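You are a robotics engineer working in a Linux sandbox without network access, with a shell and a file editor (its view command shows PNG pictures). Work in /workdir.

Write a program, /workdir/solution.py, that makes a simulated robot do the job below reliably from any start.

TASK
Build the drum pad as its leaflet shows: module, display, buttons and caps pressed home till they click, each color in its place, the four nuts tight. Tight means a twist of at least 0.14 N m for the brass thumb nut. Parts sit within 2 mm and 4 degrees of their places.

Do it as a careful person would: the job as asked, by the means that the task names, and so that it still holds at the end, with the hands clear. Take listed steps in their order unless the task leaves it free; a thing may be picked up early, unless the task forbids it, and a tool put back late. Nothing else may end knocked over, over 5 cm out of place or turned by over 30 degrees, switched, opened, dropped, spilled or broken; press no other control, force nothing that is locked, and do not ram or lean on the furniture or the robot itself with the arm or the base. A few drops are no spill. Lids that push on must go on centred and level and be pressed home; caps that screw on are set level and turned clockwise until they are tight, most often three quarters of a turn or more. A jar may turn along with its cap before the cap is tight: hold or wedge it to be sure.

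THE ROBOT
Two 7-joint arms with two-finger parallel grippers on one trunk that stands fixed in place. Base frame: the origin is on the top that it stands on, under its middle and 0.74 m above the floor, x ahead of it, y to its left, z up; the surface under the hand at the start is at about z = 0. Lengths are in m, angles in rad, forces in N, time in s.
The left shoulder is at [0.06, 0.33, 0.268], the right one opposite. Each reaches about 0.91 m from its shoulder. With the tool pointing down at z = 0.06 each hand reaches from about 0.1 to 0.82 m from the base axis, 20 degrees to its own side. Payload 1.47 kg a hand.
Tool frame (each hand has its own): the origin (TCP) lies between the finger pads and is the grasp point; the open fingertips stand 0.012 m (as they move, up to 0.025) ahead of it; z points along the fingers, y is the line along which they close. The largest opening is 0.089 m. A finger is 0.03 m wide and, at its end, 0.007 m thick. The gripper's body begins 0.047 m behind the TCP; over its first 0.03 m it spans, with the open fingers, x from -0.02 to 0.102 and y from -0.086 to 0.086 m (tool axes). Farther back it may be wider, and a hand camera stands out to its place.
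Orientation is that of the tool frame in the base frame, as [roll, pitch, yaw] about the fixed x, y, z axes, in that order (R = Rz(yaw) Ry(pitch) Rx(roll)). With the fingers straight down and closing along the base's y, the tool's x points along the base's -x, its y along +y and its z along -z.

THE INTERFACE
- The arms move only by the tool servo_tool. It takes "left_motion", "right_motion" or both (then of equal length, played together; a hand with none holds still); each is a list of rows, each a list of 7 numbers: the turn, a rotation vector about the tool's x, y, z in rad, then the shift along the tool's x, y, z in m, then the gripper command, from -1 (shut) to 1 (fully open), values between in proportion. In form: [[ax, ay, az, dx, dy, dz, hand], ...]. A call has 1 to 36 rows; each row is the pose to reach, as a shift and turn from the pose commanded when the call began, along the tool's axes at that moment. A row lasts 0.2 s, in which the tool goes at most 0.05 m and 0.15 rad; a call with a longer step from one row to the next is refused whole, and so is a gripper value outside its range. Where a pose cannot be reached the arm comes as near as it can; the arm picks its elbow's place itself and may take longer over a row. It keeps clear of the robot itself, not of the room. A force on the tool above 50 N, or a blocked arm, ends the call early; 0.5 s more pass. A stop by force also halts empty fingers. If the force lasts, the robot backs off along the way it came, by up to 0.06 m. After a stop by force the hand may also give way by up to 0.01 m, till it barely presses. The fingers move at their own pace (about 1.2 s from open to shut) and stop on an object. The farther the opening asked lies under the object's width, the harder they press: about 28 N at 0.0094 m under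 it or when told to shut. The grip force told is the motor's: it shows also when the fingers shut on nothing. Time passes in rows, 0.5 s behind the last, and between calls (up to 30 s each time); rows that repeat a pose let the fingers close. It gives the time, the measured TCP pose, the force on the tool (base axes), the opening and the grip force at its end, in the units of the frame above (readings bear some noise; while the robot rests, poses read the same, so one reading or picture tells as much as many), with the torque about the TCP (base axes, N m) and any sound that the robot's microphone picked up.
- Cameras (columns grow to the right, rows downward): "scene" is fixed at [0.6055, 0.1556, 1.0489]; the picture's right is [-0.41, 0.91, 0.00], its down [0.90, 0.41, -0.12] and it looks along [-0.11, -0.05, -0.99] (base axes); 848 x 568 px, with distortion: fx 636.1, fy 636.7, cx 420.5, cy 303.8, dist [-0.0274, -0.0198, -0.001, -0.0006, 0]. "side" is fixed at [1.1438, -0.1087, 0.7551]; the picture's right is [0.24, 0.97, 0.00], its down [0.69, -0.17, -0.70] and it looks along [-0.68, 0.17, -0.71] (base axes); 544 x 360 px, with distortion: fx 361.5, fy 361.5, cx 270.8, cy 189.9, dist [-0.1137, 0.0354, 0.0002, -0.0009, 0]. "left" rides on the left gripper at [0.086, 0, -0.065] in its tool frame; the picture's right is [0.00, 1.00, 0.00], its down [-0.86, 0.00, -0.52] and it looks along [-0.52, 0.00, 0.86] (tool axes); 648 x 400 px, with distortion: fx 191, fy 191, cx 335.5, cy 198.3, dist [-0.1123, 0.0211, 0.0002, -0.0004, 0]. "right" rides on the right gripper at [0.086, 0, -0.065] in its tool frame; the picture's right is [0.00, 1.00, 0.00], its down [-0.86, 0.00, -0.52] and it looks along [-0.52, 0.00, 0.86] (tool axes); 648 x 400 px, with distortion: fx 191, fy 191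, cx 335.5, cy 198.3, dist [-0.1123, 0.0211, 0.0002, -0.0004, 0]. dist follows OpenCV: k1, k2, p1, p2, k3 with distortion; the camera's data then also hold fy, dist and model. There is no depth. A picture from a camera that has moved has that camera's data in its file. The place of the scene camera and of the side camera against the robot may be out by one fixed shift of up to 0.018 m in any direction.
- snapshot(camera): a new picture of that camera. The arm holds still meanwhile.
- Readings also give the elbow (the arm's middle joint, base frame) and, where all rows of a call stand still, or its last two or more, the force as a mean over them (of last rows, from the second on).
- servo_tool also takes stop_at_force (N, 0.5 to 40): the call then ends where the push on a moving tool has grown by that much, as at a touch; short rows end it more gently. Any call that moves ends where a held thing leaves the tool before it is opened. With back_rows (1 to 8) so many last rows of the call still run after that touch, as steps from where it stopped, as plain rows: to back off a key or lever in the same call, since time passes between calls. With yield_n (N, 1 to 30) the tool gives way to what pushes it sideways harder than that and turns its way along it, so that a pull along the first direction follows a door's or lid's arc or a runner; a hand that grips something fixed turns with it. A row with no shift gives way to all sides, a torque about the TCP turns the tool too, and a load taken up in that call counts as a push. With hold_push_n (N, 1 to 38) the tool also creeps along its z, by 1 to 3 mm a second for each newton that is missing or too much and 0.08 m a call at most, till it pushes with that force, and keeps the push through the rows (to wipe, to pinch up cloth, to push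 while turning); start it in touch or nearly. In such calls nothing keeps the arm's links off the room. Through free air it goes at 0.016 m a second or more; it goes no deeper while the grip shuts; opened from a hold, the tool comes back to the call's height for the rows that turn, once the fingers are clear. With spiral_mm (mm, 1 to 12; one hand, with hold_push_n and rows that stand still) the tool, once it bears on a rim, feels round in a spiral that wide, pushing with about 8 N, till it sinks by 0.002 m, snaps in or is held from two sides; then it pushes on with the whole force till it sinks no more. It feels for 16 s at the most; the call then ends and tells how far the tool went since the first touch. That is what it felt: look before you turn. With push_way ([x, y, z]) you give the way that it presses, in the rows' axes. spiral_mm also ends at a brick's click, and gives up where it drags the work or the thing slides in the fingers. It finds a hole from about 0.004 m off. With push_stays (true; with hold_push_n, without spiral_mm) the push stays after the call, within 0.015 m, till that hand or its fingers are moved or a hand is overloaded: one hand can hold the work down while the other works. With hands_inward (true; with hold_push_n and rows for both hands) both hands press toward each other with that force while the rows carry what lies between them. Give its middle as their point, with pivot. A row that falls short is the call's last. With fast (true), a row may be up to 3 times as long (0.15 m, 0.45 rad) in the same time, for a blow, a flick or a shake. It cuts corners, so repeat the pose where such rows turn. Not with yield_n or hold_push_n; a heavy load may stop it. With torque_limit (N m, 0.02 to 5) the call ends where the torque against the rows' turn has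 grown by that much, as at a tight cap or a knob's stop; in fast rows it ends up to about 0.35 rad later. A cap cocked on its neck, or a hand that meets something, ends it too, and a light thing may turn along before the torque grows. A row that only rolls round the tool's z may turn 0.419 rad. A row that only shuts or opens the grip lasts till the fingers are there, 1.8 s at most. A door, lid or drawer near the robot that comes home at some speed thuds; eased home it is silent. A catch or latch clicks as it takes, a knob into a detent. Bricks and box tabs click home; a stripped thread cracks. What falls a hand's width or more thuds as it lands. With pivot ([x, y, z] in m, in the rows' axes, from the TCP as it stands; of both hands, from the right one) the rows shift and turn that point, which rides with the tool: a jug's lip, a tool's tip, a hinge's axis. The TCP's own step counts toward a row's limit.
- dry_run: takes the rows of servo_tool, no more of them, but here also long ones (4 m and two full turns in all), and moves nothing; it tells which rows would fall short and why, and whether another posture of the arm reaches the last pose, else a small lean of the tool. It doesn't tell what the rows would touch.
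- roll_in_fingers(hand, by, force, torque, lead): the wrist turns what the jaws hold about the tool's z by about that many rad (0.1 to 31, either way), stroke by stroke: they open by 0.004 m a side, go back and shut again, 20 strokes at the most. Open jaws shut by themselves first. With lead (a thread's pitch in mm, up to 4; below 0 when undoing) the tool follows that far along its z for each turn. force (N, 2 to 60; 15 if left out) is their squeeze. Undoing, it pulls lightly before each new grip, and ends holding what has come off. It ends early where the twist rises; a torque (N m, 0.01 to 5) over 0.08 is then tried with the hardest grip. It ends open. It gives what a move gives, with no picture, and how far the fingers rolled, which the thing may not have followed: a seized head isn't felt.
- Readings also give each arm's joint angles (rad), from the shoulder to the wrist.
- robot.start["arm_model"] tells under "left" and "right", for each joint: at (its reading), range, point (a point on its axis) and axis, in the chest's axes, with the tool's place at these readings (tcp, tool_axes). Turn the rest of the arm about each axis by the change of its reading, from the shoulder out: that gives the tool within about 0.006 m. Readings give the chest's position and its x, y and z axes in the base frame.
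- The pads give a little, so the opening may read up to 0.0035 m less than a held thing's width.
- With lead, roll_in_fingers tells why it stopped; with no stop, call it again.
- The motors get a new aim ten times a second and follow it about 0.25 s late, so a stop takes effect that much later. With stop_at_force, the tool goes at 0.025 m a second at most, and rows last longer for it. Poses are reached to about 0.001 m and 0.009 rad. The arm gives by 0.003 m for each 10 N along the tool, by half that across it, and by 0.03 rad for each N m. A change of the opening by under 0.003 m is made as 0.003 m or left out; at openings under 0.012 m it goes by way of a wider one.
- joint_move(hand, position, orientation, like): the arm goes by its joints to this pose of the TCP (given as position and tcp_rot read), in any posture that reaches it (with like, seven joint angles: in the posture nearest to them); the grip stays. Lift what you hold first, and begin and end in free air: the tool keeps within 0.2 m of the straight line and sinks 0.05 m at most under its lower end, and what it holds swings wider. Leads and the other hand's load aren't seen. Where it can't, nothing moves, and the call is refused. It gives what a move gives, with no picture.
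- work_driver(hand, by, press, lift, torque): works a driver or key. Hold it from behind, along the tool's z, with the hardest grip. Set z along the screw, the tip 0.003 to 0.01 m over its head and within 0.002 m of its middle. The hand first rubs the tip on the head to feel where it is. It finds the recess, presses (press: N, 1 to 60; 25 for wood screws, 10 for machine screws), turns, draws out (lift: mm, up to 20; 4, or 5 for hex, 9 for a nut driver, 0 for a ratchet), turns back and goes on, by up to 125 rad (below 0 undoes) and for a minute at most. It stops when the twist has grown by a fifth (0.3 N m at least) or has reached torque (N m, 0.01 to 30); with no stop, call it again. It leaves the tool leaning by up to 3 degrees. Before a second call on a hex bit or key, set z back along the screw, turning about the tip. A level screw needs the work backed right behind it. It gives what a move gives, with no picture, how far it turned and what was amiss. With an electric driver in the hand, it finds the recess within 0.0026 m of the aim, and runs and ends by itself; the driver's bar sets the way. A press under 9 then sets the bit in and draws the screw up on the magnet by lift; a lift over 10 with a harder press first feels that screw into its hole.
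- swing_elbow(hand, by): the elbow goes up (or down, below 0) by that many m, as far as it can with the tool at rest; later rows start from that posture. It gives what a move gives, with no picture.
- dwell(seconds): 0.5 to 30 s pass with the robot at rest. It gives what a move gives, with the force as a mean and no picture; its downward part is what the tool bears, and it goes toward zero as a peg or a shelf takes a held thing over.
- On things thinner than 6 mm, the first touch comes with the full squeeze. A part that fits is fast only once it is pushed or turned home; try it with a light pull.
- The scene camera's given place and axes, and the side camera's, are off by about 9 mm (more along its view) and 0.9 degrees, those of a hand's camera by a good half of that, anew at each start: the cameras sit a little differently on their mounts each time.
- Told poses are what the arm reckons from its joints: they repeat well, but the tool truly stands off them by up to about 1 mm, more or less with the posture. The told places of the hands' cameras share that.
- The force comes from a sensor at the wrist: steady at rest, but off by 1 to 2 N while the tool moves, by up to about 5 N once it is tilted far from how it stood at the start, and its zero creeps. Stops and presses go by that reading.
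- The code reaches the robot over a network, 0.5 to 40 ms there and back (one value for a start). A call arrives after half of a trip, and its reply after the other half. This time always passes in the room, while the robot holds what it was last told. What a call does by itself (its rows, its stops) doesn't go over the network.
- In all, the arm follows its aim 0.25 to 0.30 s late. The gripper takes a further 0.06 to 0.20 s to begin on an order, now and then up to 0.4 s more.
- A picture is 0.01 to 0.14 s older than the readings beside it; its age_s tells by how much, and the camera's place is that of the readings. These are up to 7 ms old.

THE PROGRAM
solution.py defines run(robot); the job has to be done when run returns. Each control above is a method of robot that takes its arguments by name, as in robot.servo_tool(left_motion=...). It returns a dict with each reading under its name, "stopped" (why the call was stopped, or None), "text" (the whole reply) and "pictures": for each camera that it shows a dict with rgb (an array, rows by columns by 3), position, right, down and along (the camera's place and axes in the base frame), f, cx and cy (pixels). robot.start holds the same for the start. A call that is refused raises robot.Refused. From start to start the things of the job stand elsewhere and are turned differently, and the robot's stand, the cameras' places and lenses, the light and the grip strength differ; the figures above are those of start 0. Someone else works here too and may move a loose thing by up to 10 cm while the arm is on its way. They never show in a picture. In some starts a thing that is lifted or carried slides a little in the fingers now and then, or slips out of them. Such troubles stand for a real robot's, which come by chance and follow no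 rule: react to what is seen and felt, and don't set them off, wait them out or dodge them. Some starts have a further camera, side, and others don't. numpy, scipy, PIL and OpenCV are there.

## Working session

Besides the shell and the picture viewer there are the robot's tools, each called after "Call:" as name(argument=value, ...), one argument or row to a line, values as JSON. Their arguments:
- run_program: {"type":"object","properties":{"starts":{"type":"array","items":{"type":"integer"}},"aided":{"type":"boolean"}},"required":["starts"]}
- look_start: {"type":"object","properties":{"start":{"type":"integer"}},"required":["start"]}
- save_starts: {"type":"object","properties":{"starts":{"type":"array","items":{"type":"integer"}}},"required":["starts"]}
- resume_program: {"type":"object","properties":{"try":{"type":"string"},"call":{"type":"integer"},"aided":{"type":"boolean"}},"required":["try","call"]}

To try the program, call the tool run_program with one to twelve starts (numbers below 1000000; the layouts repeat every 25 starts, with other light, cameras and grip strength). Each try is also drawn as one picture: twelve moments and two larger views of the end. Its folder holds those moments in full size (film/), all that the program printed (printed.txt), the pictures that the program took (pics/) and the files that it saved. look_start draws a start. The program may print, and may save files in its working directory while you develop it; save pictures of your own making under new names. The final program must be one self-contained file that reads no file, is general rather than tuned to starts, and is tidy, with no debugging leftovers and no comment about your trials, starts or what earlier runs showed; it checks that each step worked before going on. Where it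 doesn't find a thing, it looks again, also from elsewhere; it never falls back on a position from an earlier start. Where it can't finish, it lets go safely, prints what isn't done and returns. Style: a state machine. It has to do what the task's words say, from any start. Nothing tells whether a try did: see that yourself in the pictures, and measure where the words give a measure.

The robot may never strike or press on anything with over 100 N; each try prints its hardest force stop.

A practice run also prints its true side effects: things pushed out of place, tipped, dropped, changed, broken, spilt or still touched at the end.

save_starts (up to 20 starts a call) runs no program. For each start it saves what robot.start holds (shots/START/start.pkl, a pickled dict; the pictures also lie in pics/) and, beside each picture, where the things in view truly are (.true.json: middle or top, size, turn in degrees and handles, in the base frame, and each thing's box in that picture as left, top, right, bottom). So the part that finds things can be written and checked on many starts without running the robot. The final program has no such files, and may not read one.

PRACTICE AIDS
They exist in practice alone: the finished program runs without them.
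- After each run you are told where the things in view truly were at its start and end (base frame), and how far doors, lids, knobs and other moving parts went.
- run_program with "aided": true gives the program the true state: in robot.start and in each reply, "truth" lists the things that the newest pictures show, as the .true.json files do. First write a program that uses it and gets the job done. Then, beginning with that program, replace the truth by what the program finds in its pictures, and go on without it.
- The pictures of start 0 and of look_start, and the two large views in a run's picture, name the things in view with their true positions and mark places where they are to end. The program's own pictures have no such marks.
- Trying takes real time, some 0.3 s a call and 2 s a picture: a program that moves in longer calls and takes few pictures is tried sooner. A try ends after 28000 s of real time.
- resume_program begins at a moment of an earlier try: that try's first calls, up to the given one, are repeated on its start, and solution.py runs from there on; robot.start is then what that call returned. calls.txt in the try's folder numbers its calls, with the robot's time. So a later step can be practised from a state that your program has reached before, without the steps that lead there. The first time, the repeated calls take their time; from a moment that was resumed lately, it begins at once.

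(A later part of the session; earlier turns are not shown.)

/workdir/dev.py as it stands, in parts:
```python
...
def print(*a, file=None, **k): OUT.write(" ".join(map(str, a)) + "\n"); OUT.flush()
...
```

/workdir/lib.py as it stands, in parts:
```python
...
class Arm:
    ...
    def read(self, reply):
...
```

Call:
run_program(
  starts=[129,130,131,132,133,134,135,136,138,139],
)

```text
start 129: the program ran to its end; ended at 1408 s after 926 calls; force stops 0; side effects: none; picture: runs/042_start129/film.png
truly, at the start (base frame, m): encoder board middle [0.448, 0.175, 0.045], turned 90.0 degrees; face plate middle [0.465, -0.41, 0.025], turned 90.0 degrees; controller module middle [0.63, -0.24, 0.016], turned 90.0 degrees; round display middle [0.608, -0.034, 0.019], turned -113.0 degrees; brass thumb nut middle [0.687, -0.311, 0.009], turned -86.0 degrees; brass thumb nut middle [0.574, -0.313, 0.016], turned -100.0 degrees; brass thumb nut middle [0.604, -0.141, 0.016], turned 74.0 degrees; brass thumb nut middle [0.588, -0.253, 0.016], turned -168.0 degrees; arcade button middle [0.553, 0.077, 0.023], turned 59.0 degrees; arcade button middle [0.667, 0.152, 0.022], turned 41.0 degrees; arcade button middle [0.555, 0.273, 0.023], turned 22.0 degrees; arcade button middle [0.634, 0.064, 0.023], turned -72.0 degrees; arcade button middle [0.645, 0.265, 0.028], turned 90.0 degrees; arcade button middle [0.547, 0.179, 0.023], turned 145.0 degrees; arcade button middle [0.67, -0.033, 0.022], turned 50.0 degrees; arcade button middle [0.611, 0.117, 0.023], turned -81.0 degrees
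truly, at the end (base frame, m): encoder board middle [0.487, -0.11, 0.045], turned 89.0 degrees; face plate middle [0.488, -0.11, 0.051], turned 89.0 degrees; controller module middle [0.467, -0.164, 0.034], turned 89.0 degrees; round display middle [0.435, -0.109, 0.041], turned 89.0 degrees; brass thumb nut middle [0.413, -0.209, 0.059], turned -44.0 degrees; brass thumb nut middle [0.417, -0.009, 0.059], turned -91.0 degrees; brass thumb nut middle [0.561, -0.012, 0.059], turned 73.0 degrees; brass thumb nut middle [0.557, -0.212, 0.059], turned -151.0 degrees; arcade button middle [0.494, -0.182, 0.045], turned -112.0 degrees; arcade button middle [0.495, -0.134, 0.045], turned 15.0 degrees; arcade button middle [0.496, -0.086, 0.045], turned 63.0 degrees; arcade button middle [0.539, -0.039, 0.045], turned -129.0 degrees; arcade button middle [0.536, -0.183, 0.045], turned 59.0 degrees; arcade button middle [0.537, -0.135, 0.045], turned 59.0 degrees; arcade button middle [0.538, -0.087, 0.045], turned 44.0 degrees; arcade button middle [0.497, -0.038, 0.045], turned 40.0 degrees
All done.

start 130: the program ran to its end; ended at 1620 s after 1061 calls; force stops 0; side effects: none; picture: runs/042_start130/film.png
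truly, at the start (base frame, m): encoder board middle [0.448, 0.175, 0.045], turned 90.0 degrees; face plate middle [0.465, -0.41, 0.025], turned 90.0 degrees; controller module middle [0.615, -0.26, 0.016], turned -70.0 degrees; round display middle [0.623, 0.136, 0.019], turned -66.0 degrees; brass thumb nut middle [0.667, -0.22, 0.016], turned 114.0 degrees; brass thumb nut middle [0.594, -0.154, 0.016], turned -66.0 degrees; brass thumb nut middle [0.549, 0.027, 0.016], turned 137.0 degrees; brass thumb nut middle [0.619, -0.077, 0.016], turned 37.0 degrees; arcade button middle [0.636, 0.072, 0.022], turned -34.0 degrees; arcade button middle [0.617, -0.035, 0.022], turned -51.0 degrees; arcade button middle [0.58, 0.265, 0.028], turned 90.0 degrees; arcade button middle [0.477, 0.049, 0.023], turned 16.0 degrees; arcade button middle [0.658, 0.267, 0.023], turned 160.0 degrees; arcade button middle [0.614, 0.195, 0.023], turned -40.0 degrees; arcade button middle [0.556, 0.076, 0.023], turned -166.0 degrees; arcade button middle [0.686, -0.018, 0.017], turned 28.0 degrees
truly, at the end (base frame, m): encoder board middle [0.487, -0.112, 0.045], turned 89.0 degrees; face plate middle [0.487, -0.112, 0.051], turned 89.0 degrees; controller module middle [0.467, -0.166, 0.032], turned 89.0 degrees; round display middle [0.435, -0.112, 0.041], turned 88.0 degrees; brass thumb nut middle [0.557, -0.213, 0.059], turned 110.0 degrees; brass thumb nut middle [0.56, -0.013, 0.059], turned -65.0 degrees; brass thumb nut middle [0.416, -0.011, 0.059], turned 167.0 degrees; brass thumb nut middle [0.413, -0.211, 0.059], turned -48.0 degrees; arcade button middle [0.494, -0.184, 0.045], turned -117.0 degrees; arcade button middle [0.495, -0.136, 0.045], turned -126.0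 degrees; arcade button middle [0.495, -0.088, 0.045], turned 44.0 degrees; arcade button middle [0.496, -0.04, 0.045], turned -87.0 degrees; arcade button middle [0.536, -0.185, 0.045], turned -5.0 degrees; arcade button middle [0.537, -0.137, 0.045], turned -112.0 degrees; arcade button middle [0.537, -0.089, 0.045], turned -126.0 degrees; arcade button middle [0.538, -0.041, 0.045], turned -133.0 degrees
Setback with the brass nut at (100, -72): it left the fingers.
Setback with the yellow cap at (-38, 52): it doesn't sit in the fingers as it should.
Setback with the blue cap at (72, 52): it left the fingers.
All done.

start 131: the program ran to its end; ended at 1323 s after 904 calls; force stops 0; side effects: none; picture: runs/042_start131/film.png
truly, at the start (base frame, m): encoder board middle [0.448, 0.175, 0.045], turned 90.0 degrees; face plate middle [0.465, -0.41, 0.025], turned 90.0 degrees; controller module middle [0.633, 0.036, 0.016], turned -33.0 degrees; round display middle [0.548, -0.264, 0.019], turned -26.0 degrees; brass thumb nut middle [0.618, -0.25, 0.016], turned -4.0 degrees; brass thumb nut middle [0.626, -0.091, 0.016], turned -23.0 degrees; brass thumb nut middle [0.491, 0.035, 0.016], turned -94.0 degrees; brass thumb nut middle [0.591, -0.174, 0.016], turned 10.0 degrees; arcade button middle [0.542, 0.038, 0.023], turned -84.0 degrees; arcade button middle [0.63, 0.202, 0.023], turned -77.0 degrees; arcade button middle [0.58, 0.265, 0.028], turned 90.0 degrees; arcade button middle [0.652, 0.098, 0.023], turned -7.0 degrees; arcade button middle [0.645, 0.265, 0.028], turned 90.0 degrees; arcade button middle [0.606, -0.023, 0.023], turned 111.0 degrees; arcade button middle [0.567, 0.164, 0.023], turned 82.0 degrees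; arcade button middle [0.645, 0.145, 0.028], turned 90.0 degrees
truly, at the end (base frame, m): encoder board middle [0.487, -0.11, 0.045], turned 89.0 degrees; face plate middle [0.488, -0.109, 0.051], turned 89.0 degrees; controller module middle [0.468, -0.163, 0.033], turned 89.0 degrees; round display middle [0.435, -0.109, 0.041], turned 89.0 degrees; brass thumb nut middle [0.416, -0.009, 0.059], turned 2.0 degrees; brass thumb nut middle [0.56, -0.011, 0.059], turned -34.0 degrees; brass thumb nut middle [0.558, -0.211, 0.059], turned -14.0 degrees; brass thumb nut middle [0.414, -0.209, 0.059], turned 7.0 degrees; arcade button middle [0.495, -0.181, 0.045], turned -118.0 degrees; arcade button middle [0.495, -0.133, 0.045], turned 35.0 degrees; arcade button middle [0.496, -0.085, 0.045], turned 44.0 degrees; arcade button middle [0.538, -0.038, 0.045], turned -127.0 degrees; arcade button middle [0.537, -0.182, 0.045], turned 60.0 degrees; arcade button middle [0.537, -0.134, 0.045], turned 45.0 degrees; arcade button middle [0.538, -0.086, 0.045], turned -102.0 degrees; arcade button middle [0.496, -0.037, 0.045], turned 59.0 degrees
Setback with the brass nut at (100, 72): the fingers didn't close on it as they should.
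All done.

start 132: the program ran to its end; ended at 1241 s after 849 calls; force stops 0; side effects: none; picture: runs/042_start132/film.png
truly, at the start (base frame, m): encoder board middle [0.448, 0.175, 0.045], turned 90.0 degrees; face plate middle [0.465, -0.41, 0.025], turned 90.0 degrees; controller module middle [0.658, 0.023, 0.016], turned 89.0 degrees; round display middle [0.63, 0.215, 0.019], turned 92.0 degrees; brass thumb nut middle [0.67, -0.421, 0.016], turned 12.0 degrees; brass thumb nut middle [0.541, -0.247, 0.016], turned -106.0 degrees; brass thumb nut middle [0.67, -0.032, 0.016], turned -85.0 degrees; brass thumb nut middle [0.615, -0.224, 0.016], turned 100.0 degrees; arcade button middle [0.557, 0.149, 0.022], turned 149.0 degrees; arcade button middle [0.567, 0.21, 0.022], turned 46.0 degrees; arcade button middle [0.58, 0.265, 0.028], turned 90.0 degrees; arcade button middle [0.468, 0.055, 0.023], turned 60.0 degrees; arcade button middle [0.645, 0.265, 0.028], turned 90.0 degrees; arcade button middle [0.521, 0.035, 0.023], turned 145.0 degrees; arcade button middle [0.571, 0.043, 0.023], turned 69.0 degrees; arcade button middle [0.548, 0.098, 0.023], turned 157.0 degrees
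truly, at the end (base frame, m): encoder board middle [0.483, -0.11, 0.045], turned 90.0 degrees; face plate middle [0.483, -0.11, 0.051], turned 90.0 degrees; controller module middle [0.463, -0.164, 0.033], turned 89.0 degrees; round display middle [0.431, -0.11, 0.041], turned 90.0 degrees; brass thumb nut middle [0.556, -0.011, 0.06], turned 27.0 degrees; brass thumb nut middle [0.411, -0.21, 0.059], turned 163.0 degrees; brass thumb nut middle [0.555, -0.211, 0.059], turned -113.0 degrees; brass thumb nut middle [0.412, -0.01, 0.059], turned 106.0 degrees; arcade button middle [0.49, -0.182, 0.045], turned -96.0 degrees; arcade button middle [0.491, -0.134, 0.045], turned 11.0 degrees; arcade button middle [0.491, -0.086, 0.045], turned 45.0 degrees; arcade button middle [0.533, -0.038, 0.045], turned -72.0 degrees; arcade button middle [0.532, -0.182, 0.045], turned 60.0 degrees; arcade button middle [0.533, -0.134, 0.045], turned 41.0 degrees; arcade button middle [0.533, -0.086, 0.045], turned -113.0 degrees; arcade button middle [0.491, -0.038, 0.045], turned 28.0 degrees
All done.

start 133: the program ran to its end; ended at 1421 s after 948 calls; force stops 0; side effects: none; picture: runs/042_start133/film.png
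truly, at the start (base frame, m): encoder board middle [0.448, 0.275, 0.045], turned 90.0 degrees; face plate middle [0.465, -0.31, 0.025], turned 90.0 degrees; controller module middle [0.582, -0.197, 0.016], turned -115.0 degrees; round display middle [0.627, -0.082, 0.019], turned -158.0 degrees; brass thumb nut middle [0.577, -0.332, 0.016], turned -7.0 degrees; brass thumb nut middle [0.524, -0.157, 0.016], turned 89.0 degrees; brass thumb nut middle [0.545, 0.156, 0.016], turned -3.0 degrees; brass thumb nut middle [0.605, -0.013, 0.016], turned 17.0 degrees; arcade button middle [0.574, 0.213, 0.022], turned 78.0 degrees; arcade button middle [0.599, 0.048, 0.023], turned -46.0 degrees; arcade button middle [0.584, 0.371, 0.023], turned -41.0 degrees; arcade button middle [0.645, 0.185, 0.028], turned 90.0 degrees; arcade button middle [0.686, 0.325, 0.018], turned 25.0 degrees; arcade button middle [0.58, 0.305, 0.028], turned 90.0 degrees; arcade button middle [0.501, 0.147, 0.023], turned 71.0 degrees; arcade button middle [0.66, 0.247, 0.023], turned -141.0 degrees
truly, at the end (base frame, m): encoder board middle [0.485, -0.009, 0.045], turned 90.0 degrees; face plate middle [0.485, -0.009, 0.051], turned 90.0 degrees; controller module middle [0.466, -0.063, 0.033], turned 89.0 degrees; round display middle [0.433, -0.008, 0.041], turned 90.0 degrees; brass thumb nut middle [0.558, -0.109, 0.059], turned 91.0 degrees; brass thumb nut middle [0.558, 0.091, 0.059], turned 125.0 degrees; brass thumb nut middle [0.414, 0.091, 0.059], turned -53.0 degrees; brass thumb nut middle [0.414, -0.109, 0.06], turned -34.0 degrees; arcade button middle [0.493, -0.081, 0.045], turned -93.0 degrees; arcade button middle [0.493, -0.033, 0.045], turned 47.0 degrees;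 arcade button middle [0.494, 0.015, 0.045], turned -9.0 degrees; arcade button middle [0.494, 0.063, 0.045], turned 75.0 degrees; arcade button middle [0.535, -0.033, 0.045], turned 43.0 degrees; arcade button middle [0.535, -0.081, 0.045], turned 45.0 degrees; arcade button middle [0.536, 0.015, 0.045], turned -116.0 degrees; arcade button middle [0.536, 0.063, 0.045], turned -124.0 degrees
All done.

start 134: the program ran to its end; ended at 1398 s after 894 calls; force stops 0; side effects: none; picture: runs/042_start134/film.png
truly, at the start (base frame, m): encoder board middle [0.193, 0.158, 0.045], turned 135.0 degrees; face plate middle [0.619, -0.244, 0.025], turned 135.0 degrees; controller module middle [0.664, -0.019, 0.016], turned -138.0 degrees; round display middle [0.435, 0.196, 0.019], turned -59.0 degrees; brass thumb nut middle [0.657, -0.107, 0.016], turned 8.0 degrees; brass thumb nut middle [0.721, -0.073, 0.016], turned 46.0 degrees; brass thumb nut middle [0.517, 0.113, 0.016], turned 135.0 degrees; brass thumb nut middle [0.322, 0.089, 0.016], turned -149.0 degrees; arcade button middle [0.307, 0.23, 0.028], turned 135.0 degrees; arcade button middle [0.337, 0.371, 0.013], turned 60.0 degrees; arcade button middle [0.223, 0.315, 0.028], turned 135.0 degrees; arcade button middle [0.346, 0.12, 0.023], turned -76.0 degrees; arcade button middle [0.288, 0.366, 0.022], turned -23.0 degrees; arcade button middle [0.378, 0.253, 0.023], turned -18.0 degrees; arcade button middle [0.339, 0.183, 0.023], turned -41.0 degrees; arcade button middle [0.387, 0.157, 0.023], turned -10.0 degrees
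truly, at the end (base frame, m): encoder board middle [0.422, -0.018, 0.045], turned 135.0 degrees; face plate middle [0.422, -0.018, 0.051], turned 135.0 degrees; controller module middle [0.446, -0.07, 0.033], turned 135.0 degrees; round display middle [0.385, -0.054, 0.041], turned 136.0 degrees; brass thumb nut middle [0.543, -0.038, 0.059], turned -2.0 degrees; brass thumb nut middle [0.402, 0.104, 0.059], turned 7.0 degrees; brass thumb nut middle [0.441, -0.14, 0.059], turned 97.0 degrees; brass thumb nut middle [0.3, 0.002, 0.06], turned 176.0 degrees; arcade button middle [0.478, -0.063, 0.045], turned 120.0 degrees; arcade button middle [0.444, -0.029, 0.045], turned -6.0 degrees; arcade button middle [0.41, 0.005, 0.045], turned 69.0 degrees; arcade button middle [0.376, 0.039, 0.045], turned -85.0 degrees; arcade button middle [0.474, 0.0, 0.045], turned 49.0 degrees; arcade button middle [0.508, -0.034, 0.045], turned 1.0 degrees; arcade button middle [0.44, 0.034, 0.045], turned 29.0 degrees; arcade button middle [0.406, 0.069, 0.045], turned -92.0 degrees
All done.

start 135: the program ran to its end; ended at 1479 s after 1009 calls; force stops 0; side effects: none; picture: runs/042_start135/film.png
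truly, at the start (base frame, m): encoder board middle [0.448, 0.275, 0.045], turned 90.0 degrees; face plate middle [0.465, -0.31, 0.025], turned 90.0 degrees; controller module middle [0.682, -0.142, 0.014], turned -158.0 degrees; round display middle [0.481, -0.153, 0.019], turned 131.0 degrees; brass thumb nut middle [0.666, -0.185, 0.016], turned -76.0 degrees; brass thumb nut middle [0.592, -0.225, 0.016], turned -169.0 degrees; brass thumb nut middle [0.603, -0.005, 0.016], turned 141.0 degrees; brass thumb nut middle [0.614, 0.093, 0.016], turned 175.0 degrees; arcade button middle [0.577, 0.207, 0.022], turned 37.0 degrees; arcade button middle [0.645, 0.305, 0.028], turned 90.0 degrees; arcade button middle [0.58, 0.365, 0.028], turned 90.0 degrees; arcade button middle [0.555, 0.137, 0.023], turned 31.0 degrees; arcade button middle [0.645, 0.365, 0.028], turned 90.0 degrees; arcade button middle [0.58, 0.305, 0.028], turned 90.0 degrees; arcade button middle [0.641, 0.159, 0.023], turned -104.0 degrees; arcade button middle [0.657, 0.063, 0.023], turned -128.0 degrees
truly, at the end (base frame, m): encoder board middle [0.485, -0.011, 0.045], turned 90.0 degrees; face plate middle [0.485, -0.01, 0.051], turned 90.0 degrees; controller module middle [0.466, -0.065, 0.032], turned 90.0 degrees; round display middle [0.433, -0.011, 0.041], turned 90.0 degrees; brass thumb nut middle [0.414, -0.111, 0.059], turned -59.0 degrees; brass thumb nut middle [0.413, 0.089, 0.06], turned -156.0 degrees; brass thumb nut middle [0.558, -0.11, 0.059], turned 133.0 degrees; brass thumb nut middle [0.557, 0.09, 0.059], turned 138.0 degrees; arcade button middle [0.535, 0.014, 0.045], turned 42.0 degrees; arcade button middle [0.493, -0.034, 0.045], turned 52.0 degrees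; arcade button middle [0.493, 0.014, 0.045], turned 46.0 degrees; arcade button middle [0.535, 0.062, 0.045], turned -102.0 degrees; arcade button middle [0.536, -0.082, 0.045], turned 48.0 degrees; arcade button middle [0.535, -0.034, 0.045], turned 60.0 degrees; arcade button middle [0.494, -0.082, 0.045], turned 57.0 degrees; arcade button middle [0.493, 0.062, 0.045], turned 56.0 degrees
Setback with the blue module at (-54, 19): it left the fingers.
Setback with the blue module at (-54, 19): the fingers didn't close on it as they should.
Setback with the yellow button at (-24, -8): it doesn't sit in the fingers as it should.
Setback with the red cap at (-72, 52): it doesn't sit in the fingers as it should.
All done.

start 136: the program ran to its end; ended at 1293 s after 850 calls; force stops 0; side effects: none; picture: runs/042_start136/film.png
truly, at the start (base frame, m): encoder board middle [0.448, 0.175, 0.045], turned 90.0 degrees; face plate middle [0.465, -0.41, 0.025], turned 90.0 degrees; controller module middle [0.624, -0.378, 0.016], turned -73.0 degrees; round display middle [0.655, -0.086, 0.019], turned 23.0 degrees; brass thumb nut middle [0.62, -0.01, 0.016], turned 5.0 degrees; brass thumb nut middle [0.598, -0.099, 0.016], turned -72.0 degrees; brass thumb nut middle [0.528, 0.029, 0.016], turned 14.0 degrees; brass thumb nut middle [0.67, 0.027, 0.016], turned 68.0 degrees; arcade button middle [0.569, 0.154, 0.022], turned 176.0 degrees; arcade button middle [0.645, 0.205, 0.028], turned 90.0 degrees; arcade button middle [0.58, 0.265, 0.028], turned 90.0 degrees; arcade button middle [0.622, 0.059, 0.022], turned 10.0 degrees; arcade button middle [0.651, 0.26, 0.023], turned 93.0 degrees; arcade button middle [0.56, 0.21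, 0.023], turned 129.0 degrees; arcade button middle [0.552, 0.072, 0.023], turned 71.0 degrees; arcade button middle [0.657, 0.106, 0.023], turned -97.0 degrees
truly, at the end (base frame, m): encoder board middle [0.485, -0.107, 0.045], turned 90.0 degrees; face plate middle [0.486, -0.107, 0.051], turned 90.0 degrees; controller module middle [0.466, -0.161, 0.032], turned 89.0 degrees; round display middle [0.433, -0.107, 0.041], turned 90.0 degrees; brass thumb nut middle [0.413, -0.007, 0.059], turned -42.0 degrees; brass thumb nut middle [0.557, -0.007, 0.059], turned -124.0 degrees; brass thumb nut middle [0.557, -0.207, 0.06], turned -73.0 degrees; brass thumb nut middle [0.413, -0.207, 0.06], turned 22.0 degrees; arcade button middle [0.536, -0.083, 0.045], turned 4.0 degrees; arcade button middle [0.494, -0.131, 0.045], turned 45.0 degrees; arcade button middle [0.494, -0.083, 0.045], turned 45.0 degrees; arcade button middle [0.494, -0.035, 0.045], turned 2.0 degrees; arcade button middle [0.536, -0.179, 0.045], turned -19.0 degrees; arcade button middle [0.536, -0.131, 0.045], turned 21.0 degrees; arcade button middle [0.494, -0.179, 0.045], turned -1.0 degrees; arcade button middle [0.536, -0.035, 0.045], turned -140.0 degrees
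All done.

start 138: the program ran to its end; ended at 1165 s after 786 calls; force stops 0; side effects: none; picture: runs/042_start138/film.png
truly, at the start (base frame, m): encoder board middle [0.448, 0.075, 0.045], turned 90.0 degrees; face plate middle [0.465, -0.51, 0.025], turned 90.0 degrees; controller module middle [0.597, -0.295, 0.016], turned 89.0 degrees; round display middle [0.601, -0.095, 0.019], turned -43.0 degrees; brass thumb nut middle [0.554, -0.361, 0.016], turned -81.0 degrees; brass thumb nut middle [0.496, -0.374, 0.016], turned 96.0 degrees; brass thumb nut middle [0.606, -0.233, 0.016], turned 14.0 degrees; brass thumb nut middle [0.659, -0.345, 0.016], turned -79.0 degrees; arcade button middle [0.462, -0.063, 0.022], turned -153.0 degrees; arcade button middle [0.662, -0.19, 0.022], turned 152.0 degrees; arcade button middle [0.58, 0.165, 0.028], turned 90.0 degrees; arcade button middle [0.645, -0.015, 0.028], turned 90.0 degrees; arcade button middle [0.627, 0.18, 0.023], turned 91.0 degrees; arcade button middle [0.58, 0.105, 0.028], turned 90.0 degrees; arcade button middle [0.563, 0.019, 0.023], turned -127.0 degrees; arcade button middle [0.651, -0.074, 0.023], turned -153.0 degrees
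truly, at the end (base frame, m): encoder board middle [0.484, -0.208, 0.045], turned 89.0 degrees; face plate middle [0.484, -0.208, 0.051], turned 90.0 degrees; controller module middle [0.464, -0.262, 0.032], turned 89.0 degrees; round display middle [0.432, -0.207, 0.041], turned 91.0 degrees; brass thumb nut middle [0.557, -0.109, 0.059], turned -19.0 degrees; brass thumb nut middle [0.413, -0.108, 0.059], turned 43.0 degrees; brass thumb nut middle [0.556, -0.309, 0.059], turned -1.0 degrees; brass thumb nut middle [0.412, -0.308, 0.059], turned -174.0 degrees; arcade button middle [0.534, -0.184, 0.045], turned -93.0 degrees; arcade button middle [0.492, -0.232, 0.045], turned -105.0 degrees; arcade button middle [0.492, -0.184, 0.045], turned 59.0 degrees; arcade button middle [0.492, -0.136, 0.045], turned 90.0 degrees; arcade button middle [0.534, -0.232, 0.045], turned 20.0 degrees; arcade button middle [0.533, -0.28, 0.045], turned 60.0 degrees; arcade button middle [0.491, -0.28, 0.045], turned 10.0 degrees; arcade button middle [0.534, -0.136, 0.045], turned -85.0 degrees
All done.

start 139: the program ran to its end; ended at 1416 s after 915 calls; force stops 0; side effects: none; picture: runs/042_start139/film.png
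truly, at the start (base frame, m): encoder board middle [0.448, 0.075, 0.045], turned 90.0 degrees; face plate middle [0.465, -0.51, 0.025], turned 90.0 degrees; controller module middle [0.628, -0.294, 0.016], turned -36.0 degrees; round display middle [0.514, -0.063, 0.019], turned -66.0 degrees; brass thumb nut middle [0.568, -0.361, 0.016], turned -166.0 degrees; brass thumb nut middle [0.69, -0.06, 0.009], turned 80.0 degrees; brass thumb nut middle [0.708, -0.436, 0.007], turned -123.0 degrees; brass thumb nut middle [0.593, -0.115, 0.016], turned -165.0 degrees; arcade button middle [0.58, 0.045, 0.028], turned 90.0 degrees; arcade button middle [0.701, 0.116, 0.013], turned 9.0 degrees; arcade button middle [0.598, 0.177, 0.023], turned -99.0 degrees; arcade button middle [0.559, 0.095, 0.023], turned -136.0 degrees; arcade button middle [0.645, 0.165, 0.028], turned 90.0 degrees; arcade button middle [0.596, -0.167, 0.023], turned -139.0 degrees; arcade button middle [0.616, -0.069, 0.023], turned 47.0 degrees; arcade button middle [0.666, 0.041, 0.023], turned -124.0 degrees
truly, at the end (base frame, m): encoder board middle [0.485, -0.211, 0.045], turned 90.0 degrees; face plate middle [0.484, -0.21, 0.051], turned 90.0 degrees; controller module middle [0.465, -0.265, 0.033], turned 89.0 degrees; round display middle [0.433, -0.211, 0.041], turned 89.0 degrees; brass thumb nut middle [0.556, -0.31, 0.059], turned -135.0 degrees; brass thumb nut middle [0.556, -0.11, 0.059], turned 55.0 degrees; brass thumb nut middle [0.412, -0.31, 0.059], turned 72.0 degrees; brass thumb nut middle [0.412, -0.11, 0.06], turned 147.0 degrees; arcade button middle [0.492, -0.282, 0.045], turned 60.0 degrees; arcade button middle [0.492, -0.234, 0.045], turned -77.0 degrees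; arcade button middle [0.492, -0.186, 0.045], turned 20.0 degrees; arcade button middle [0.492, -0.138, 0.045], turned -99.0 degrees; arcade button middle [0.534, -0.282, 0.045], turned 44.0 degrees; arcade button middle [0.534, -0.234, 0.045], turned 115.0 degrees; arcade button middle [0.534, -0.186, 0.045], turned 49.0 degrees; arcade button middle [0.534, -0.138, 0.045], turned -120.0 degrees
All done.
```

```bash
cd /workdir; cmp solution.py final_v4.py && echo same; cat endsheet.py; python3 endsheet.py 042; ls runs/042_start130 runs/042_start130/film
```

```text
same
# endsheet.py RUN : the last unmarked moment of each try, cropped round the case
import sys,glob,cv2,json,numpy as np
ims=[]
Y={0:-.018,2:-.09,9:-.014,12:-.05}
for d in sorted(glob.glob('runs/%03d_start*'%int(sys.argv[1])),key=lambda d:int(d.split('start')[1])):
    fs=sorted(glob.glob(d+'/film/*.png'));im=cv2.imread(fs[-1]);f0=cv2.imread(fs[0]).astype(np.float32);f=im.astype(np.float32)
    sat=(f.max(2)-f.min(2))/(f.max(2)+1);b,g,r=f[...,0],f[...,1],f[...,2]
    new=np.abs(f-f0).sum(2)>90
    m=[cv2.GaussianBlur((new&x).astype(np.float32),(0,0),30) for x in ((g>1.3*r)&(g>1.1*b),(b>1.4*r)&(b>1.1*g),(r>1.5*g)&(r>170)&(b>0.8*g))]
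    k=np.unravel_index((m[0]*m[1]*m[2]**2).argmax(),new.shape)
    im=cv2.copyMakeBorder(im,90,90,90,90,0)[k[0]:k[0]+180,k[1]:k[1]+180]
    im=cv2.resize(im,(300,300),interpolation=cv2.INTER_CUBIC);cv2.putText(im,d.split('start')[1],(4,20),0,0.7,(0,0,0),2);ims.append(im)
ims+=[0*ims[0]]*(-len(ims)%5)
cv2.imwrite('v/a.png',np.vstack([np.hstack(ims[i:i+5]) for i in range(0,len(ims),5)]))
runs/042_start130:
calls.txt
film
film.png
pics
printed.txt
solution.py

runs/042_start130/film:
00_0s.png
01_47s.png
02_110s.png
03_173s.png
04_269s.png
05_419s.png
06_562s.png
07_775s.png
08_954s.png
09_1174s.png
10_1371s.png
11_1620s.png
```

View /workdir/v/a.png

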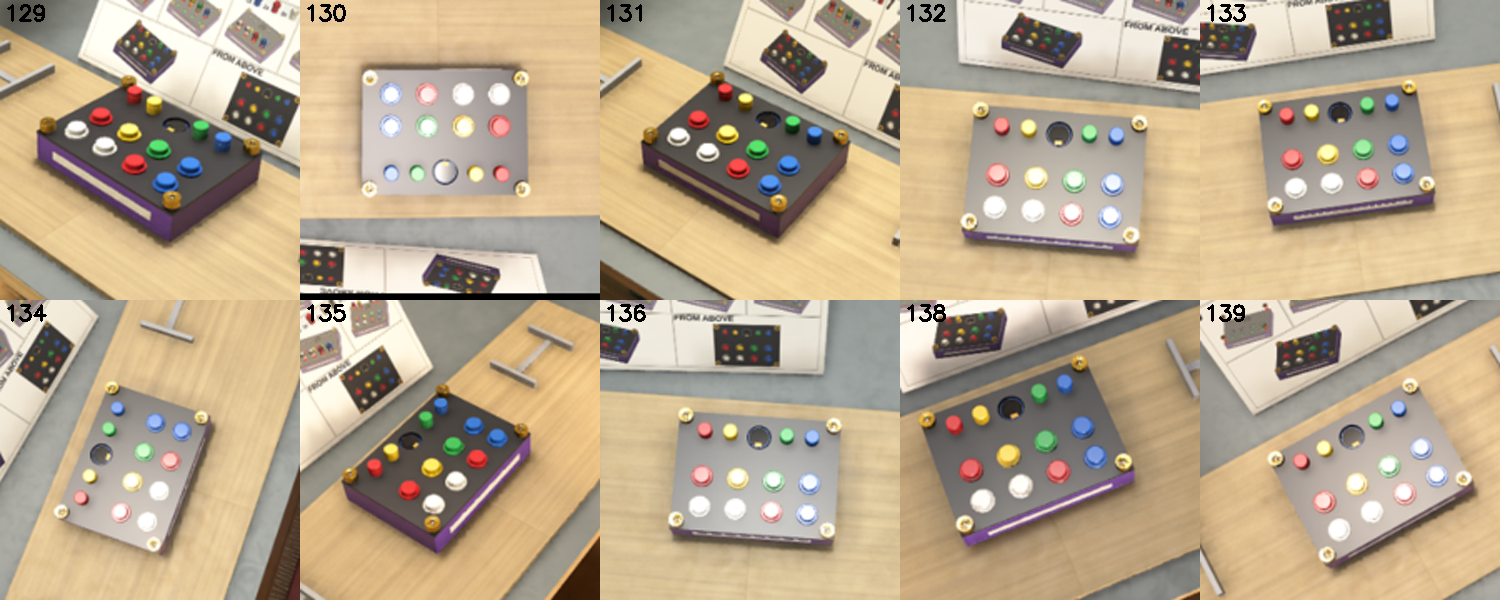

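View /workdir/runs/042_start130/film.png

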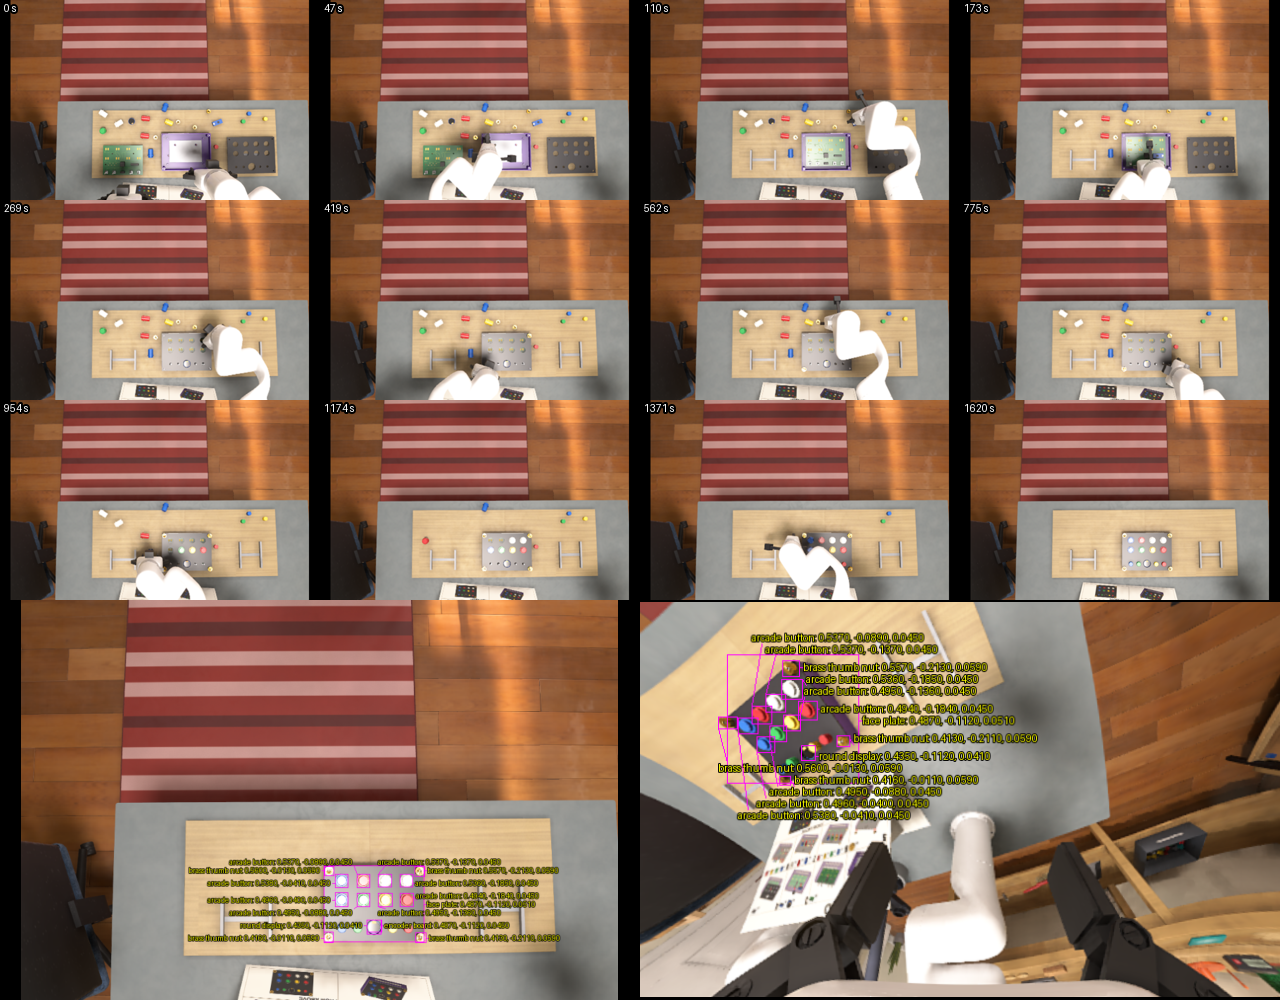

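```bash
cd /workdir && cat > tol.py <<'E'
# end places (mm, from the truth lists) against the kit's places, in the frame that fits all parts best
import numpy as np,sys
D={}
exec(open(sys.argv[1]).read())
nuts=[(u,v) for u in(-100,100) for v in(-72,72)];btn=[(u,v) for u in(-72,-24,24,72) for v in(-8,-50)]
for s,(yaws,xy) in D.items():
    P=np.array(xy.split(),float).reshape(-1,2)@[1,1j]
    r=np.exp(1j*np.radians(yaws[1]));L=(P-P[1])/r
    near=lambda z,c:min((complex(*x) for x in c),key=lambda w:abs(w-z))
    W=np.array([0,0,-54+19j,52j]+[near(z,nuts) for z in L[4:8]]+[near(z,btn) for z in L[8:]])
    assert len(set(W[4:]))==12
    r=np.vdot(W-W.mean(),P-P.mean());r/=abs(r);e=abs((P-P.mean())/r+W.mean()-W)
    print(s,'worst off %.1f mm'%e.max(),'worst turn %.1f deg'%np.abs(np.array(yaws)-np.degrees(np.angle(r))).max())
E
cat > end042.txt <<'E'
D[129]=([89,89,89,89],"487 -110 488 -110 467 -164 435 -109 413 -209 417 -9 561 -12 557 -212 494 -182 495 -134 496 -86 539 -39 536 -183 537 -135 538 -87 497 -38")
D[130]=([89,89,89,88],"487 -112 487 -112 467 -166 435 -112 557 -213 560 -13 416 -11 413 -211 494 -184 495 -136 495 -88 496 -40 536 -185 537 -137 537 -89 538 -41")
D[131]=([89,89,89,89],"487 -110 488 -109 468 -163 435 -109 416 -9 560 -11 558 -211 414 -209 495 -181 495 -133 496 -85 538 -38 537 -182 537 -134 538 -86 496 -37")
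D[132]=([90,90,89,90],"483 -110 483 -110 463 -164 431 -110 556 -11 411 -210 555 -211 412 -10 490 -182 491 -134 491 -86 533 -38 532 -182 533 -134 533 -86 491 -38")
D[133]=([90,90,89,90],"485 -9 485 -9 466 -63 433 -8 558 -109 558 91 414 91 414 -109 493 -81 493 -33 494 15 494 63 535 -33 535 -81 536 15 536 63")
D[134]=([135,135,135,136],"422 -18 422 -18 446 -70 385 -54 543 -38 402 104 441 -140 300 2 478 -63 444 -29 410 5 376 39 474 0 508 -34 440 34 406 69")
D[135]=([90,90,90,90],"485 -11 485 -10 466 -65 433 -11 414 -111 413 89 558 -110 557 90 535 14 493 -34 493 14 535 62 536 -82 535 -34 494 -82 493 62")
D[136]=([90,90,89,90],"485 -107 486 -107 466 -161 433 -107 413 -7 557 -7 557 -207 413 -207 536 -83 494 -131 494 -83 494 -35 536 -179 536 -131 494 -179 536 -35")
D[138]=([89,90,89,91],"484 -208 484 -208 464 -262 432 -207 557 -109 413 -108 556 -309 412 -308 534 -184 492 -232 492 -184 492 -136 534 -232 533 -280 491 -280 534 -136")
D[139]=([90,90,89,89],"485 -211 484 -210 465 -265 433 -211 556 -310 556 -110 412 -310 412 -110 492 -282 492 -234 492 -186 492 -138 534 -282 534 -234 534 -186 534 -138")
E
python3 tol.py end042.txt; head -5 runs/042_start130/calls.txt | cut -c1-250; for s in 129 130 131 132 133 134 135 136 138 139; do echo $s snaps $(grep -ciE "snap[^s]|click" runs/042_start$s/calls.txt) torque $(grep -ciE "torque|twist" runs/042_start$s/calls.txt); done; cut -d' ' -f3- runs/042_start130/calls.txt | sed 's/[0-9.]\+/N/g' | cut -c1-110 | sort | uniq -c | sort -rn | head -12
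```

```text
129 worst off 0.7 mm worst turn 0.2 deg
130 worst off 0.6 mm worst turn 1.2 deg
131 worst off 0.9 mm worst turn 0.4 deg
132 worst off 0.8 mm worst turn 0.7 deg
133 worst off 0.9 mm worst turn 0.8 deg
134 worst off 0.6 mm worst turn 1.2 deg
135 worst off 0.8 mm worst turn 0.3 deg
136 worst off 0.6 mm worst turn 1.0 deg
138 worst off 0.9 mm worst turn 1.3 deg
139 worst off 1.2 mm worst turn 1.1 deg
1 1.4 s joint_move
2 2.8 s joint_move
3 6.0 s servo_tool
4 9.2 s servo_tool
5 9.2 s snapshot
129 snaps 0 torque 0
130 snaps 0 torque 0
131 snaps 0 torque 0
132 snaps 0 torque 0
133 snaps 0 torque 0
134 snaps 0 torque 0
135 snaps 0 torque 0
136 snaps 0 torque 0
138 snaps 0 torque 0
139 snaps 0 torque 0
    882 s servo_tool
    139 s snapshot
     40 s joint_move
```

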